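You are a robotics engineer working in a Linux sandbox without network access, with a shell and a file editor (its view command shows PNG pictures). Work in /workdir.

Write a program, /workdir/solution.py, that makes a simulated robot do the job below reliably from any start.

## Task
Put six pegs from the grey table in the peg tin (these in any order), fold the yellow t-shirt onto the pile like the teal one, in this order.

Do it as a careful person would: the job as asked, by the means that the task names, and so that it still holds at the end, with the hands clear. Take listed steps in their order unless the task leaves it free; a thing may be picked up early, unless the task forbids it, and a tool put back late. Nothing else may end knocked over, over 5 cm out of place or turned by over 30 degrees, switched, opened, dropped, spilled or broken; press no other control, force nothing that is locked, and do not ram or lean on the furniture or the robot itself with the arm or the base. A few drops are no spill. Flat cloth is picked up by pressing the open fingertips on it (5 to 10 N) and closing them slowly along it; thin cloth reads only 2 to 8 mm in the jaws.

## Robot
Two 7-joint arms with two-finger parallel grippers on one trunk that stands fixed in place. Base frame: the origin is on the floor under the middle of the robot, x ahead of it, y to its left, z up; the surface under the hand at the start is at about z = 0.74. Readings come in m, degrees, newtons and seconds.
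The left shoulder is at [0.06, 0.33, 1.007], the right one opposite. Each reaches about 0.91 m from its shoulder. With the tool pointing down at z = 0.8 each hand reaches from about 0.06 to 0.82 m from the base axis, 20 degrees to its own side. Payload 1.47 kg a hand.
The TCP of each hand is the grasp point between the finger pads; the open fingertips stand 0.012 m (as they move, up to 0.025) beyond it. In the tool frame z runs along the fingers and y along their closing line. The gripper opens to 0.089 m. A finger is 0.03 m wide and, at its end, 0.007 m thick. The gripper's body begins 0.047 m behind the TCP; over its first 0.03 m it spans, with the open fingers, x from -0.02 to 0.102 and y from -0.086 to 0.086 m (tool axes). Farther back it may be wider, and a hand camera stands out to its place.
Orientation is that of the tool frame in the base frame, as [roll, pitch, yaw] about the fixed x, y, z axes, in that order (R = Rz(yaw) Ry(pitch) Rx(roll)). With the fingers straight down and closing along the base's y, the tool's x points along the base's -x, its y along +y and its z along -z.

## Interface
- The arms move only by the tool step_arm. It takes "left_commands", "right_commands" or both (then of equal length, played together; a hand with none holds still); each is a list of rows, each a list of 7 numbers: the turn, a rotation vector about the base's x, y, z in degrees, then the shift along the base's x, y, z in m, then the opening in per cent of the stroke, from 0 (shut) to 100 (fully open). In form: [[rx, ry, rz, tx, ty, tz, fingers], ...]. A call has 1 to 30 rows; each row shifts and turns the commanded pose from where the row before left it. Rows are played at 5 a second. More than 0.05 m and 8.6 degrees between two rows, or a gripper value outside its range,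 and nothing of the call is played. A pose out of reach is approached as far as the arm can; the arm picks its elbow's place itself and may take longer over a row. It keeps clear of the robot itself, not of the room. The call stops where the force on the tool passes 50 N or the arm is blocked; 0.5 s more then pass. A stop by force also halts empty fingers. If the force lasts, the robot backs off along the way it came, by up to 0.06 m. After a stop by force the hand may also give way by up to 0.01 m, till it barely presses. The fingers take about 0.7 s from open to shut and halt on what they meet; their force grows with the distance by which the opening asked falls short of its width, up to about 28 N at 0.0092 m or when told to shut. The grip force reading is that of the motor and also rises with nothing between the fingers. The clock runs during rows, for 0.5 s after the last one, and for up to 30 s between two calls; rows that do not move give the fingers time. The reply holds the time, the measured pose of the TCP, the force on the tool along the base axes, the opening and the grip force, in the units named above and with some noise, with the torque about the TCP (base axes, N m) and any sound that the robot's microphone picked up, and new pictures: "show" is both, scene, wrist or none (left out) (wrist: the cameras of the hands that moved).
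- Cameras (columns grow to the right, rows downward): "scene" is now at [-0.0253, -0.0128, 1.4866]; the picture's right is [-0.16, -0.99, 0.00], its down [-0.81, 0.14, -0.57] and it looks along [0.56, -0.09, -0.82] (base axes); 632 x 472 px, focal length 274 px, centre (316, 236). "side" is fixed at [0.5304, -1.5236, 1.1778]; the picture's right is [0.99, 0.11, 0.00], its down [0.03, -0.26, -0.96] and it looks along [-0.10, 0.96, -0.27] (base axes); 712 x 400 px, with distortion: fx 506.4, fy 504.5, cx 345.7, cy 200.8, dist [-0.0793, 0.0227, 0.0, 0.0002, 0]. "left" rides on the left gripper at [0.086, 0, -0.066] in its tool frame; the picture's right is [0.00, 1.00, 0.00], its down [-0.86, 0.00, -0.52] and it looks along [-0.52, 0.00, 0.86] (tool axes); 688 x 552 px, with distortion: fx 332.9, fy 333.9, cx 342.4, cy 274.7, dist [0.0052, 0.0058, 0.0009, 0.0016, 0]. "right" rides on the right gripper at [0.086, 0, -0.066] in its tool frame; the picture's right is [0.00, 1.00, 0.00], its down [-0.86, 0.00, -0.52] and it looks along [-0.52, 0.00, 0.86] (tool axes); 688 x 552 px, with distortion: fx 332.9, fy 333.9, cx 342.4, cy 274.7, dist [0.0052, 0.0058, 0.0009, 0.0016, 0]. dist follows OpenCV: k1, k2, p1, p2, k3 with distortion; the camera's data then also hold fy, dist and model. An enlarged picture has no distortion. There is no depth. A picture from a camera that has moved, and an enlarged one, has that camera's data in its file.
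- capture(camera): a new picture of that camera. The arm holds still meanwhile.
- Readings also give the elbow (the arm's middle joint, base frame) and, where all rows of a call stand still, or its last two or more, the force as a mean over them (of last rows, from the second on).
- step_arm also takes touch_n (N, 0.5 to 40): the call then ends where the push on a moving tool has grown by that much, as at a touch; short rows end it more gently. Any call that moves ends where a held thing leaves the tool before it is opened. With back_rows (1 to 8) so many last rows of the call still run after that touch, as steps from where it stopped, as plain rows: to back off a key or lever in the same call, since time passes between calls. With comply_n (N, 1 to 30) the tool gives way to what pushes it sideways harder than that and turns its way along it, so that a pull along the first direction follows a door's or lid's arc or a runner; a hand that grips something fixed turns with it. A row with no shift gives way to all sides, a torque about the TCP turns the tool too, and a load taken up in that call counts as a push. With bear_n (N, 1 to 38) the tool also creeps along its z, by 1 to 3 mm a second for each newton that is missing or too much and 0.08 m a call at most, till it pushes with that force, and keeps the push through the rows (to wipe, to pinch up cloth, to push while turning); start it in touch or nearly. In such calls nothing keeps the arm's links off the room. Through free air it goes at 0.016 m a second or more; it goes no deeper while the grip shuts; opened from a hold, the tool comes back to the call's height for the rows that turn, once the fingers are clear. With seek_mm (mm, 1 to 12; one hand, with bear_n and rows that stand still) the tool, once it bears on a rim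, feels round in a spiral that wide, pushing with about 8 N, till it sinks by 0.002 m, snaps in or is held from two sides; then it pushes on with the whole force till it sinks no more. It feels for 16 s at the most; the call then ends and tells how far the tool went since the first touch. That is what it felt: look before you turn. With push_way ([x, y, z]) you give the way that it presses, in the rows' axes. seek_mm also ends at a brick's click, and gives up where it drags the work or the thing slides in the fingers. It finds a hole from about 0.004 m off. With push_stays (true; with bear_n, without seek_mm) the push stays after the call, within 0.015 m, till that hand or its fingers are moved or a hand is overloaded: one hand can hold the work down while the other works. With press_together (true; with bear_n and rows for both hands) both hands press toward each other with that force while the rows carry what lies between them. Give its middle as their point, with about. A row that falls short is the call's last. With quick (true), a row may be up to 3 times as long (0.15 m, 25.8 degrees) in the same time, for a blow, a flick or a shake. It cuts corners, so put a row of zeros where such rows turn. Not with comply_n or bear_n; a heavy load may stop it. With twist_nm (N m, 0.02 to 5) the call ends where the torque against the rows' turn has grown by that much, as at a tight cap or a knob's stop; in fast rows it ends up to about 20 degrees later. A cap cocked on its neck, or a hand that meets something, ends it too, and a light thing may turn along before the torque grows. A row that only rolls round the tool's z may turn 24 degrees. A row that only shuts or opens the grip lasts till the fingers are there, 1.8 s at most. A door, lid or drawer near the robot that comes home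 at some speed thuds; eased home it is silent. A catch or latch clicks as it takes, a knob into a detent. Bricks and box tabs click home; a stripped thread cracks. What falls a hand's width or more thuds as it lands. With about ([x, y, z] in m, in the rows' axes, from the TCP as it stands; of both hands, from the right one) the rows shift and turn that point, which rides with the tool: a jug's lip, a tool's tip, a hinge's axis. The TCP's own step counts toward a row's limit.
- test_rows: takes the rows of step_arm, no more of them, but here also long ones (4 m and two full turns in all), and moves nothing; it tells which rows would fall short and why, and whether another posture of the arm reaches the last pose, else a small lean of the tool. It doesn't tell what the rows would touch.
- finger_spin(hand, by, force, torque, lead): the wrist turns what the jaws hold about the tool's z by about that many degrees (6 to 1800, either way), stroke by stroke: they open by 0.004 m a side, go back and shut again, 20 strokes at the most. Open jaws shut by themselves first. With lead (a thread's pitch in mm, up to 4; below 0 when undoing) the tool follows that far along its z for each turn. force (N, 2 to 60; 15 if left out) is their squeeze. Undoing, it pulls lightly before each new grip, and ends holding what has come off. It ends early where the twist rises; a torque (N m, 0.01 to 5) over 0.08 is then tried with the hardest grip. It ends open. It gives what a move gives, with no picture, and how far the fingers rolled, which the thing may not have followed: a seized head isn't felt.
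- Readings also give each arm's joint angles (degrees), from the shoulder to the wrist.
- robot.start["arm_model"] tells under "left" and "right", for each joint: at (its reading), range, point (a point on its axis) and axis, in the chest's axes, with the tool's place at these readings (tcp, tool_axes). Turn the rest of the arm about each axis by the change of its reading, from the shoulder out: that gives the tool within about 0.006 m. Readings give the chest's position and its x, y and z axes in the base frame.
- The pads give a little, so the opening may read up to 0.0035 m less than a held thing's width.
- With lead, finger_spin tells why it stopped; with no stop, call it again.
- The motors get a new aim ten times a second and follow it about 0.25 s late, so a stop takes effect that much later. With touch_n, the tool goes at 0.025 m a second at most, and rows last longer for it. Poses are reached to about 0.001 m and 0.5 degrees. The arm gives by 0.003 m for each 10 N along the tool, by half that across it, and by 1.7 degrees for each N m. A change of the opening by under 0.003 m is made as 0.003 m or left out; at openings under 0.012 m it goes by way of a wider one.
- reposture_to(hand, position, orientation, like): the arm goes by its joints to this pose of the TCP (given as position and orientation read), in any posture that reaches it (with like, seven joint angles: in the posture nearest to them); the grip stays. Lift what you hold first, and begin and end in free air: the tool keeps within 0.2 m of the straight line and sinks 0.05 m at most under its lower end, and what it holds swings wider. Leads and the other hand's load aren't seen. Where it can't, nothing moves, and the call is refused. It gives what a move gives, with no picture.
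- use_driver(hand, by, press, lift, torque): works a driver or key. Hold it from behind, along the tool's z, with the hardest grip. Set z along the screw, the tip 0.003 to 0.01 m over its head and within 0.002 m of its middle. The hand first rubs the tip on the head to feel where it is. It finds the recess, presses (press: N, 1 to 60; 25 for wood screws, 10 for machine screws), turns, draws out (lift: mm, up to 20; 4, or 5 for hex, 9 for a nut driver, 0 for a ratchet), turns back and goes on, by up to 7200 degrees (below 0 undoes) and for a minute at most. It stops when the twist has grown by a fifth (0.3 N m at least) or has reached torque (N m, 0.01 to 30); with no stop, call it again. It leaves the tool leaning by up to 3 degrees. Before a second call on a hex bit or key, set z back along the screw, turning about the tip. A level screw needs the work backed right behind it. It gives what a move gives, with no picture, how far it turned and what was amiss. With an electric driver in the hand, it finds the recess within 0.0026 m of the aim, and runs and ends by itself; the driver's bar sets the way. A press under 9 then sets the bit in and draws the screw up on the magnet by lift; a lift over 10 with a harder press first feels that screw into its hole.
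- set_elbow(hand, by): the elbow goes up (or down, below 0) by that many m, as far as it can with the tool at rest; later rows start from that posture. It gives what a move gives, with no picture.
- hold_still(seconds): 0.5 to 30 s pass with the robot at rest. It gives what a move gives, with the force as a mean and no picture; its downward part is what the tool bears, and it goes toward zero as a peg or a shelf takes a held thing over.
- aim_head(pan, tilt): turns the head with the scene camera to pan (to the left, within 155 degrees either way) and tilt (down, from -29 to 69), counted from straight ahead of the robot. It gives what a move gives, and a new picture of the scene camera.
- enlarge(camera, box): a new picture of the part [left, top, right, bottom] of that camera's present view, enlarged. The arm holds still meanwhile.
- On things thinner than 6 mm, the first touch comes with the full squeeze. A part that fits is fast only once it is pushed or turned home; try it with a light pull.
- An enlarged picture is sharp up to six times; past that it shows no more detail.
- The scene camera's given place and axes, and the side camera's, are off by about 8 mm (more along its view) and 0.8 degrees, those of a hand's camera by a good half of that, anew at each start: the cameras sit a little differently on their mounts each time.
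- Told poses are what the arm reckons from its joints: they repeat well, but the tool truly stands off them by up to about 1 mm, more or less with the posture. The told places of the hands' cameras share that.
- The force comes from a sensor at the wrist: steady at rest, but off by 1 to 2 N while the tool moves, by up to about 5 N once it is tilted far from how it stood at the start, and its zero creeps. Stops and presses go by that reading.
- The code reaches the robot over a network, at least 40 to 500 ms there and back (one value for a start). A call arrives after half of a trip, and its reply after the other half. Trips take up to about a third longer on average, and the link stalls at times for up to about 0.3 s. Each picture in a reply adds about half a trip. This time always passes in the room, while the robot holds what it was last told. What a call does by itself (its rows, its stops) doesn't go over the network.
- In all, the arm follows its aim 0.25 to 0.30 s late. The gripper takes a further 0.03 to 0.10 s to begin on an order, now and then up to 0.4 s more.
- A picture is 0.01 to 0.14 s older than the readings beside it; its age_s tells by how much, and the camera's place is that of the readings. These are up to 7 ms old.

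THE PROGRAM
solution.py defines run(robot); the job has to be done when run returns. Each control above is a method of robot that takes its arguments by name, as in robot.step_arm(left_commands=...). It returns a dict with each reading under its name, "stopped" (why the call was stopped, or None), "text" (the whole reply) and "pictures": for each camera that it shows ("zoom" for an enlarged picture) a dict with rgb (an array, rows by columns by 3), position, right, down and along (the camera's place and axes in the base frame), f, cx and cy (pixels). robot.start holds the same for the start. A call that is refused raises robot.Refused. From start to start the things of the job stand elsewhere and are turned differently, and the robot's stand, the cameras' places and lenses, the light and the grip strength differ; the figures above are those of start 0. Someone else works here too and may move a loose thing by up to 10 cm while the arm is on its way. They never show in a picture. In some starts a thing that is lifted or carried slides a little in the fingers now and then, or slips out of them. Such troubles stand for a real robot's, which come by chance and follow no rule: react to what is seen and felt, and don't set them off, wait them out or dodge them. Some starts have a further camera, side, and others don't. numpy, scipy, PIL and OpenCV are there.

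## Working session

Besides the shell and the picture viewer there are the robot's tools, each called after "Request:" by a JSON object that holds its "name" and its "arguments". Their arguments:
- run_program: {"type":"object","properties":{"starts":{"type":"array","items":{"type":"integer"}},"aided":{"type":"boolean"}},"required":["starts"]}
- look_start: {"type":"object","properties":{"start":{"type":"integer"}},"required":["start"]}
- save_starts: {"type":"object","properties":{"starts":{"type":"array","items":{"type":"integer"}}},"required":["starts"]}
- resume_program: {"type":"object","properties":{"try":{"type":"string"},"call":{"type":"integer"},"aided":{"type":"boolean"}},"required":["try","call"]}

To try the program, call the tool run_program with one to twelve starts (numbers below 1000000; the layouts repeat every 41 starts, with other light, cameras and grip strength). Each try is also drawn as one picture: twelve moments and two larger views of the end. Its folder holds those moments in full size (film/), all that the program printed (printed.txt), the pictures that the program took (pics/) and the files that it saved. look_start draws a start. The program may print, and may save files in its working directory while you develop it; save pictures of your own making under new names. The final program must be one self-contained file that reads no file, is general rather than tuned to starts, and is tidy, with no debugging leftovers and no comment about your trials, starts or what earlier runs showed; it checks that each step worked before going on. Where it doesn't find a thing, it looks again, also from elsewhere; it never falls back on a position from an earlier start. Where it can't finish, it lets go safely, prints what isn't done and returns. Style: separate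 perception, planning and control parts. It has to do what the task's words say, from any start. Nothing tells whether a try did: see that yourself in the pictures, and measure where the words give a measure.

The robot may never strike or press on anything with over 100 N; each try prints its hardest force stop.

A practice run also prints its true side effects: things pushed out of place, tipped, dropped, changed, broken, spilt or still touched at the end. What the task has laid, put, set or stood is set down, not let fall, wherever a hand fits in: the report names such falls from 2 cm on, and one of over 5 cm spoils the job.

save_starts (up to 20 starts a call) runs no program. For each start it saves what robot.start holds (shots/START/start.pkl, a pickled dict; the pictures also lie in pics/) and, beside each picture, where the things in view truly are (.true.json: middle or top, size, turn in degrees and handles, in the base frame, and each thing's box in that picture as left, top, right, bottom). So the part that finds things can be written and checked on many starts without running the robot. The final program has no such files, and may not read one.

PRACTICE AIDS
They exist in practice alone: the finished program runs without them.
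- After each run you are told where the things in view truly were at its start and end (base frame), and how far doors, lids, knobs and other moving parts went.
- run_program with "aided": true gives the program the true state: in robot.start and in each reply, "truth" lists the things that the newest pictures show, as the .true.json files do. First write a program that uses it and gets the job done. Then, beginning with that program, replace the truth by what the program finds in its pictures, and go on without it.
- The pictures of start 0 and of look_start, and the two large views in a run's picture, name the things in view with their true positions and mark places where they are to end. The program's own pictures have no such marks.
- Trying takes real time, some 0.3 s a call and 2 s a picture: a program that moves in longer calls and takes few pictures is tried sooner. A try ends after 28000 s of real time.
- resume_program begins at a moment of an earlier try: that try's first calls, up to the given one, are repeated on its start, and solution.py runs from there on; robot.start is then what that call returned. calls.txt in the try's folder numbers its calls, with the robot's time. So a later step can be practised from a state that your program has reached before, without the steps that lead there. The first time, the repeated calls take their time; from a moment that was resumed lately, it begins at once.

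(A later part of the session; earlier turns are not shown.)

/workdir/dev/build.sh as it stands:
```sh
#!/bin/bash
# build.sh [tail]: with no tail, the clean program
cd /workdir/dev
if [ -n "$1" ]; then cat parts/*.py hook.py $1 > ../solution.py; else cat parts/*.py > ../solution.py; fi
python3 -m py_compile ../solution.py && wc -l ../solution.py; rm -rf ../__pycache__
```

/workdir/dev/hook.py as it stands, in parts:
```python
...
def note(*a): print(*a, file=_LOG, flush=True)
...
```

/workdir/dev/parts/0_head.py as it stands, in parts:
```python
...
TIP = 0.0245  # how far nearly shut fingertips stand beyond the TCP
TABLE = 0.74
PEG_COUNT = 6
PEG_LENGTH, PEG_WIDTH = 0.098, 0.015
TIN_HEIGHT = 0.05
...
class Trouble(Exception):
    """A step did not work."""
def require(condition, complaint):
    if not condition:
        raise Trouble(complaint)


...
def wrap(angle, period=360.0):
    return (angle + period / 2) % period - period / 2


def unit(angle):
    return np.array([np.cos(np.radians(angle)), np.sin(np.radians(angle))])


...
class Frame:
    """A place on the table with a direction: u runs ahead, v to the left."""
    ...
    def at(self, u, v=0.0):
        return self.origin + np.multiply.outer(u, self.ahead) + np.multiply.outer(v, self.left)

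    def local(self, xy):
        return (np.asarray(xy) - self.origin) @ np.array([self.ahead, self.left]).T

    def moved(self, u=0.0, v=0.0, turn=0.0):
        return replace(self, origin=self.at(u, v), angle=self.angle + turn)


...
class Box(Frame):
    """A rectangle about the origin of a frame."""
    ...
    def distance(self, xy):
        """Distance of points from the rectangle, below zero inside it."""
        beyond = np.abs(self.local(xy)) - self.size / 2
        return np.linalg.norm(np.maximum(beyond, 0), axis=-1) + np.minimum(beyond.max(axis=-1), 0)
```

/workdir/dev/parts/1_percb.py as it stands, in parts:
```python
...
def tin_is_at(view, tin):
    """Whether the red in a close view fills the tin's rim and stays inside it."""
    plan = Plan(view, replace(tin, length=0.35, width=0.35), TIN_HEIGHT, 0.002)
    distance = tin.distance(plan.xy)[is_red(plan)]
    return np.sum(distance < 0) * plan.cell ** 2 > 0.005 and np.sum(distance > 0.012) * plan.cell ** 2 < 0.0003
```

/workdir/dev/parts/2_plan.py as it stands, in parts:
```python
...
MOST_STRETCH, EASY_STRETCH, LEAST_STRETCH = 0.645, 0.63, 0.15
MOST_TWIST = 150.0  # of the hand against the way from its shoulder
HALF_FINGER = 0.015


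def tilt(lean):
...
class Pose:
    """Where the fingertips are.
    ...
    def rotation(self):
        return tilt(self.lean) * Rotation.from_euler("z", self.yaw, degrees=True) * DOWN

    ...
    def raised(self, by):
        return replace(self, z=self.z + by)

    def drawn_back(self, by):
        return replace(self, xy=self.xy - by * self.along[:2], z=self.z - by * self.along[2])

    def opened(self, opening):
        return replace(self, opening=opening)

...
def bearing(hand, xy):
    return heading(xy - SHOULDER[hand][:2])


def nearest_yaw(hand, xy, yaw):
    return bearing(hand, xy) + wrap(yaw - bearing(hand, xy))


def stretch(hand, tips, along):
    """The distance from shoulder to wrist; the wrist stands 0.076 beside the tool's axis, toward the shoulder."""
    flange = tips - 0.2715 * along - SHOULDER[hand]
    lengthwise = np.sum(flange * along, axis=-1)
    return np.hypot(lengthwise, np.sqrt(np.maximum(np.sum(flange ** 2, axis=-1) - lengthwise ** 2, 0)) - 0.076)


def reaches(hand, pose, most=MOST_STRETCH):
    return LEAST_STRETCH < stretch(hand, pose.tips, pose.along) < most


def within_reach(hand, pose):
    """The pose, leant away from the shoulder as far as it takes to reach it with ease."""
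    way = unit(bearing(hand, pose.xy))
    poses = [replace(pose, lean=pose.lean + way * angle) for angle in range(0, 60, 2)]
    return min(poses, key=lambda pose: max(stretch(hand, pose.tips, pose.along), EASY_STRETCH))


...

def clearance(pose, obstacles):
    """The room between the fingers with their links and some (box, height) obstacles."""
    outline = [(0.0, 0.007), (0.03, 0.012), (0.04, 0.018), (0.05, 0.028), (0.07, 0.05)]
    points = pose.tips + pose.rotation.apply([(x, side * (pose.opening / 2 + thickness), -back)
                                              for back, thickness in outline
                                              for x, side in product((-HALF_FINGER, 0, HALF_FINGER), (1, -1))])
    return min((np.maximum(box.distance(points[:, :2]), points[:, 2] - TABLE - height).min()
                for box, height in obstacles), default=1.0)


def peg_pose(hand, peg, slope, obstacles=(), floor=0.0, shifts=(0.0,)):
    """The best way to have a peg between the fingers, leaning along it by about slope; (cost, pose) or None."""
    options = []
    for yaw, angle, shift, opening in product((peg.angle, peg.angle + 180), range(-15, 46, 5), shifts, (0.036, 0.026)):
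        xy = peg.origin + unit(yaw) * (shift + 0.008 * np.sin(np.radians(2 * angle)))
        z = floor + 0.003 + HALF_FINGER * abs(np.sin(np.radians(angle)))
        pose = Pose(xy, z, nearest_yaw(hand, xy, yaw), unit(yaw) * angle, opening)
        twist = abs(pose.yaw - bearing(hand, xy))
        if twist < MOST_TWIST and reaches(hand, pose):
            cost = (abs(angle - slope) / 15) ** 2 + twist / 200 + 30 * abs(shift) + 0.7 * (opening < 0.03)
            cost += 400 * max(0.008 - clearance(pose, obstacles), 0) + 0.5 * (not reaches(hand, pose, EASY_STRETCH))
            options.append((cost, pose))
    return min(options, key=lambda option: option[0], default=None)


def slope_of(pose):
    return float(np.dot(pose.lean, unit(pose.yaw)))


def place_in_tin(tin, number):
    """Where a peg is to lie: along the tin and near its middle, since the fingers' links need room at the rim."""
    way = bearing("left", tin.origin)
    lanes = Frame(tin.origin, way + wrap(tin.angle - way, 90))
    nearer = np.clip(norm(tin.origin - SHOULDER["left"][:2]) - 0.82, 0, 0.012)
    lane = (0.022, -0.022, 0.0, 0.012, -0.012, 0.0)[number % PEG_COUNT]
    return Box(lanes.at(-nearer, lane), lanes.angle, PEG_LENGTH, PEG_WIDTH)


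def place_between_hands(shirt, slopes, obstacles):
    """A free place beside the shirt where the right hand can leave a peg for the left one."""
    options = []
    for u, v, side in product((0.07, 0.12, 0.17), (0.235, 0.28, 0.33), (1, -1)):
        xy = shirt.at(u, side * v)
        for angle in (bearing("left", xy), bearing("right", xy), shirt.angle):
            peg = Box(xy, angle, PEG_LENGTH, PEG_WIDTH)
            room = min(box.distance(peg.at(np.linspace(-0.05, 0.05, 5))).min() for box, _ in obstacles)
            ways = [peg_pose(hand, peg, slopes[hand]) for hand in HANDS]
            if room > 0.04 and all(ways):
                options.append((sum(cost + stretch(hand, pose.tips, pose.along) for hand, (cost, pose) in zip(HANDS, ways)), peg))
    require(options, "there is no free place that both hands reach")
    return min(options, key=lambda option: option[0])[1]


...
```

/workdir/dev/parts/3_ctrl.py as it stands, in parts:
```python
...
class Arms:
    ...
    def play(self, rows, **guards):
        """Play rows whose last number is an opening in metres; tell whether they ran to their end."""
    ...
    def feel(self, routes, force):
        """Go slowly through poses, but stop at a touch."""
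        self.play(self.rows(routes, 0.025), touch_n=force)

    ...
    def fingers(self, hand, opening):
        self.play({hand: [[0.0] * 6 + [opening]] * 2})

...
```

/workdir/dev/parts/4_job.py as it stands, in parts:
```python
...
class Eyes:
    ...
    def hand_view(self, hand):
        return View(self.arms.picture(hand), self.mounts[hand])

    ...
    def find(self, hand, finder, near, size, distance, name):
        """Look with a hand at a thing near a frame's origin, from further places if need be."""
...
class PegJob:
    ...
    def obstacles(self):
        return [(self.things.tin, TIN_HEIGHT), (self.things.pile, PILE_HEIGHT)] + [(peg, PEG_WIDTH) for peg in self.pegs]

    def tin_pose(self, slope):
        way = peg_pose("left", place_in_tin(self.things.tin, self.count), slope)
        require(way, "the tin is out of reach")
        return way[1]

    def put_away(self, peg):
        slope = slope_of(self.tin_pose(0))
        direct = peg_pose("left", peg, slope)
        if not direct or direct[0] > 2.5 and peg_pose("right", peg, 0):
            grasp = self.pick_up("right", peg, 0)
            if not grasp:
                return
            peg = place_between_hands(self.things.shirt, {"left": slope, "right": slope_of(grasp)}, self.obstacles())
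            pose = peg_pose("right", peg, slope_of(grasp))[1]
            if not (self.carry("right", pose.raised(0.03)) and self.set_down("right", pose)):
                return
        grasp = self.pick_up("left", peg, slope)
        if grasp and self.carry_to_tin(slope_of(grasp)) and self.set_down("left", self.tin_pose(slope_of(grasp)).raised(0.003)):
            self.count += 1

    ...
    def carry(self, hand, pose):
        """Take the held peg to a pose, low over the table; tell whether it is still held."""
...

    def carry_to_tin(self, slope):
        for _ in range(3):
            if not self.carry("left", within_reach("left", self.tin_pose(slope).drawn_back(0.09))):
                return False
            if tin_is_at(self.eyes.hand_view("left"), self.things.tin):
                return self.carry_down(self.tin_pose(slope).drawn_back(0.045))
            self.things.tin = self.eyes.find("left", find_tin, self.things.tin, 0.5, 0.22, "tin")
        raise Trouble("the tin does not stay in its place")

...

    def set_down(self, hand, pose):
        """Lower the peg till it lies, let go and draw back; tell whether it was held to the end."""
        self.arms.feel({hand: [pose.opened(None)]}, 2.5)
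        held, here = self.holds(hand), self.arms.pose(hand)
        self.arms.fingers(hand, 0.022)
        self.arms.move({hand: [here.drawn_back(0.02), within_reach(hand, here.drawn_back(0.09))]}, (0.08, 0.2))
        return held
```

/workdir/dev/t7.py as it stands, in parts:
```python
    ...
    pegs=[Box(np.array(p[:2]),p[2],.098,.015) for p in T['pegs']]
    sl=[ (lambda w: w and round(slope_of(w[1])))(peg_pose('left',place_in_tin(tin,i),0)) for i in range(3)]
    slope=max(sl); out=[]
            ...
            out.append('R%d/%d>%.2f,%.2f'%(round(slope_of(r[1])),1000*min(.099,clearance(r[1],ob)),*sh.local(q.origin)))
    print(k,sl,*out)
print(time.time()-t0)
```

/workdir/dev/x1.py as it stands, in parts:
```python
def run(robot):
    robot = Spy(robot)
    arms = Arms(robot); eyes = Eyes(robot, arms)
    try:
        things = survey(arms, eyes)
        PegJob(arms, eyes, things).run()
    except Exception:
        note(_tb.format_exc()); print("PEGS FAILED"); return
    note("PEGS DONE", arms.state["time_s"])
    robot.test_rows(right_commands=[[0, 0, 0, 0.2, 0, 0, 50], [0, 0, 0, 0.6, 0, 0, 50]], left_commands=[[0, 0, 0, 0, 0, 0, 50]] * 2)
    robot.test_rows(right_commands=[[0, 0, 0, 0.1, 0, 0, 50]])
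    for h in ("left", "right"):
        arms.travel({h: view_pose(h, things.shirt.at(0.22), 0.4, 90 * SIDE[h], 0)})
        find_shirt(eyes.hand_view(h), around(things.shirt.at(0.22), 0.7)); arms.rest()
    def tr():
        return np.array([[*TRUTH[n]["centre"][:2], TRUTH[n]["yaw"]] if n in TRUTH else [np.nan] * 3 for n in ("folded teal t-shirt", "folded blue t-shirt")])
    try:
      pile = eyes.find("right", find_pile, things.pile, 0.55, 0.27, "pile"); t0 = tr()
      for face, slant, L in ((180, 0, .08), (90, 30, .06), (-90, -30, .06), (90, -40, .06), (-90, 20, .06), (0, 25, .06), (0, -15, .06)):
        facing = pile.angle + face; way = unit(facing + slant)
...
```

```bash
cd /workdir/dev; python3 - <<'E'
s=open('parts/2_plan.py').read()
a=s.index("def clearance("); b=s.index("def place_between_hands")
s=s[:a]+'''def clearance(pose, obstacles):
    """The room between the hand's lower part and some (box, height) obstacles."""
    back = np.arange(0, 0.09, 0.006)
    half_width = pose.opening / 2 + np.interp(back, (0, 0.03, 0.04, 0.05, 0.07), (0.007, 0.012, 0.018, 0.028, 0.05))
    half_depth = np.where(back < 0.07, HALF_FINGER, 0.02)
    points = pose.tips + pose.rotation.apply(np.vstack([np.column_stack([x * half_depth, y * half_width, -back])
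                                                        for x, y in product((-1, 0, 1), (-1, 1))]))
    return min((np.maximum(box.distance(points[:, :2]), points[:, 2] - TABLE - height).min()
                for box, height in obstacles), default=1.0)


def peg_pose(hand, peg, slope, obstacles=(), floor=0.0, shifts=(0.0,), openings=(0.036, 0.026)):
    """The best way to have a peg between the fingers, leaning along it by about slope; (cost, pose) or None."""
    options = []
    for yaw, angle, shift, opening in product((peg.angle, peg.angle + 180), range(-15, 46, 5), shifts, openings):
        xy = peg.origin + unit(yaw) * (shift + 0.008 * np.sin(np.radians(2 * angle)))
        z = floor + 0.003 + HALF_FINGER * abs(np.sin(np.radians(angle)))
        pose = Pose(xy, z, nearest_yaw(hand, xy, yaw), unit(yaw) * angle, opening)
        twist = abs(pose.yaw - bearing(hand, xy))
        if twist < MOST_TWIST and reaches(hand, pose):
            cost = (abs(angle - slope) / 15) ** 2 + twist / 200 + 30 * abs(shift) + 0.7 * (opening != openings[0])
            cost += 400 * max(0.008 - clearance(pose, obstacles), 0) + 0.5 * (not reaches(hand, pose, EASY_STRETCH))
            options.append((cost, pose))
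    return min(options, key=lambda option: option[0], default=None)


def slope_of(pose):
    return float(np.dot(pose.lean, unit(pose.yaw)))


def tin_pose(tin, number, slope):
    """The pose that lays the n-th peg in the tin, near its middle, since the fingers' links need room at the rim."""
    way = bearing("left", tin.origin)
    inside = replace(tin, length=tin.length - 0.008, width=tin.width - 0.008)
    walls = [(inside.moved(u * inside.length, v * inside.width), TIN_HEIGHT) for u, v in ((1, 0), (-1, 0), (0, 1), (0, -1))]
    lane = (0.024, -0.024, 0.0, 0.012, -0.012, 0.0)[number % PEG_COUNT]
    options = []
    for angle, nearer, share in product((way + wrap(tin.angle - way, 90), way), (0.0, 0.01, 0.018), (1.0, 0.5, 0.0)):
        peg = Box(Frame(tin.origin, angle).at(-nearer, share * lane), angle, PEG_LENGTH, PEG_WIDTH)
        option = peg_pose("left", peg, slope, walls, 0.004, openings=(RELEASE_OPENING,))
        if option and inside.distance(peg.corners).max() < -0.003:
            options.append((option[0] + 40 * nearer + 1 - share, option[1]))
    require(options, "the tin is out of reach")
    return min(options, key=lambda option: option[0])[1]


'''+s[b:]
s=s.replace("HALF_FINGER = 0.015\n","HALF_FINGER = 0.015\nRELEASE_OPENING = 0.022\n")
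open('parts/2_plan.py','w').write(s)
s=open('parts/4_job.py').read()
a=s.index("    def tin_pose("); b=s.index("    def put_away")
s=s[:a]+s[b:]
s=s.replace("slope = slope_of(self.tin_pose(0))","slope = slope_of(tin_pose(self.things.tin, self.count, 0))")
s=s.replace('''        if grasp and self.carry_to_tin(slope_of(grasp)) and self.set_down("left", self.tin_pose(slope_of(grasp)).raised(0.003)):
''','''        if grasp and self.lay_in_tin(slope_of(grasp)):
''')
a=s.index("    def carry_to_tin("); b=s.index("    def set_down")
s=s[:a]+'''    def lay_in_tin(self, slope):
        for _ in range(3):
            pose = tin_pose(self.things.tin, self.count, slope)
            if not self.carry("left", within_reach("left", pose.drawn_back(0.09))):
                return False
            if tin_is_at(self.eyes.hand_view("left"), self.things.tin):
                return self.set_down("left", pose, 0.04)
            self.things.tin = self.eyes.find("left", find_tin, self.things.tin, 0.5, 0.22, "tin")
        raise Trouble("the tin does not stay in its place")

'''+s[b:]
s=s.replace('''    def set_down(self, hand, pose):
        """Lower the peg till it lies, let go and draw back; tell whether it was held to the end."""
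        self.arms.feel({hand: [pose.opened(None)]}, 2.5)
''','''    def set_down(self, hand, pose, margin):
        """Lower the peg till it lies, feeling for the last stretch; tell whether it was held to the end."""
        if self.arms.play(self.arms.rows({hand: [pose.opened(None).drawn_back(margin)]}, 0.15)):
            self.arms.feel({hand: [pose.opened(None)]}, 2.5)
''')
s=s.replace("self.arms.fingers(hand, 0.022)","self.arms.fingers(hand, RELEASE_OPENING)")
s=s.replace('''self.carry("right", pose.raised(0.03)) and self.set_down("right", pose))''','''self.carry("right", pose.raised(0.05)) and self.set_down("right", pose, 0.015))''')
open('parts/4_job.py','w').write(s)
s=open('t7.py').read()
s=s.replace("sl=[ (lambda w: w and round(slope_of(w[1])))(peg_pose('left',place_in_tin(tin,i),0)) for i in range(3)]","""inside=replace(tin,length=.154,width=.144); walls=[(inside.moved(u * inside.length, v * inside.width), TIN_HEIGHT) for u, v in ((1, 0), (-1, 0), (0, 1), (0, -1))]
    ps=[tin_pose(tin,i,0) for i in range(3)]; sl=[round(slope_of(p)) for p in ps]; info=['%d/%d'%(1000*clearance(p,walls),1000*Frame(tin.origin,p.yaw).local(p.xy)[1]) for p in ps]""")
s=s.replace("    print(k,sl,*out)","    if max(sl)>5 or int(k)>36: print(k,sl,*info,'|',*out)")
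open('t7.py','w').write(s)
s=open('x1.py').read()
a=s.index("    robot.test_rows("); b=s.index('    for h in ("left", "right"):')
s=s[:a]+'''    for lean in (0, 30, 45):
        far = {0: 0.70, 30: 0.82, 45: 0.86}[lean]
        ps = [Pose(np.array([0.06 + far + 0.006 * i, -0.33]), 0.02, 0, (lean, 0)) for i in range(10)]
        rows, last = [], arms.pose("right")
        for p in ps:
            rows.append([*(p.rotation * last.rotation.inv()).as_rotvec(degrees=True), *(p.drawn_back(TIP).tips - last.drawn_back(TIP).tips), 50]); last = p
        note("STRETCH", lean, [round(float(stretch("right", p.tips, p.along)), 3) for p in ps])
        robot.test_rows(right_commands=np.array(rows).tolist())
    robot.test_rows(right_commands=[[0, 0, 0, 0.1, 0, 0, 50]])
'''+s[b:]
open('x1.py','w').write(s)
E
python3 t7.py; ./build.sh x1.py
```

```text
0 [10, 10, 10] 9/24 10/-23 19/0 | L10/37 L10/99 L10/99 R0/99>0.07,0.23 R0/28>0.07,0.23 R0/99>0.07,0.23
1 [25, 20, 25] 11/24 9/-23 11/0 | L25/47 L25/99 L25/99 L25/31 L25/68 R0/44>0.07,-0.23
3 [15, 15, 15] 13/24 9/-24 20/0 | L15/86 L15/21 L15/99 L15/30 L15/29 R0/26>0.07,0.23
4 [10, 15, 15] 10/23 10/-23 20/0 | Lhard15 L15/42 L15/99 L15/56 R0/26>0.07,-0.23 R0/59>0.07,-0.23
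11 [10, 10, 10] 10/24 12/-23 21/0 | L10/52 L10/95 L10/99 L10/77 R0/48>0.07,-0.23 R0/61>0.07,-0.23
22 [10, 5, 10] 12/24 10/-24 17/0 | L10/98 L10/53 L10/99 L10/52 L15/93 R0/99>0.07,-0.23
23 [30, 25, 25] 8/24 9/-24 11/0 | L30/27 L30/49 L30/99 L40/62 R0/30>0.07,0.23 R0/94>0.07,0.23
30 [15, 15, 15] 8/24 8/-23 14/0 | L15/42 L15/56 L15/99 R0/62>0.07,0.23 R0/72>0.07,0.23 R5/44>0.07,0.23
32 [10, 10, 10] 15/24 10/-23 21/0 | L10/39 L10/99 L10/99 L10/31 R0/14>0.07,0.28 R0/38>0.07,0.28
37 [40, 40, 40] 2/0 7/-11 2/0 | L40/9 L40/46 L40/99 L40/33 L40/28 R0/20>0.07,-0.23
38 [20, 15, 15] 12/24 9/-24 20/0 | L20/44 L20/99 L20/99 L30/50 R0/15>0.07,0.23 R0/99>0.07,0.23
39 [10, 10, 10] 15/24 10/-23 21/0 | L10/47 L10/41 L10/89 L10/46 L10/53 L20/80
40 [0, 0, 0] 9/24 9/-23 19/0 | L0/99 L0/71 L0/33 L0/29 R0/36>0.07,-0.23 R0/57>0.07,-0.23
58.09372425079346
973 ../solution.py
```

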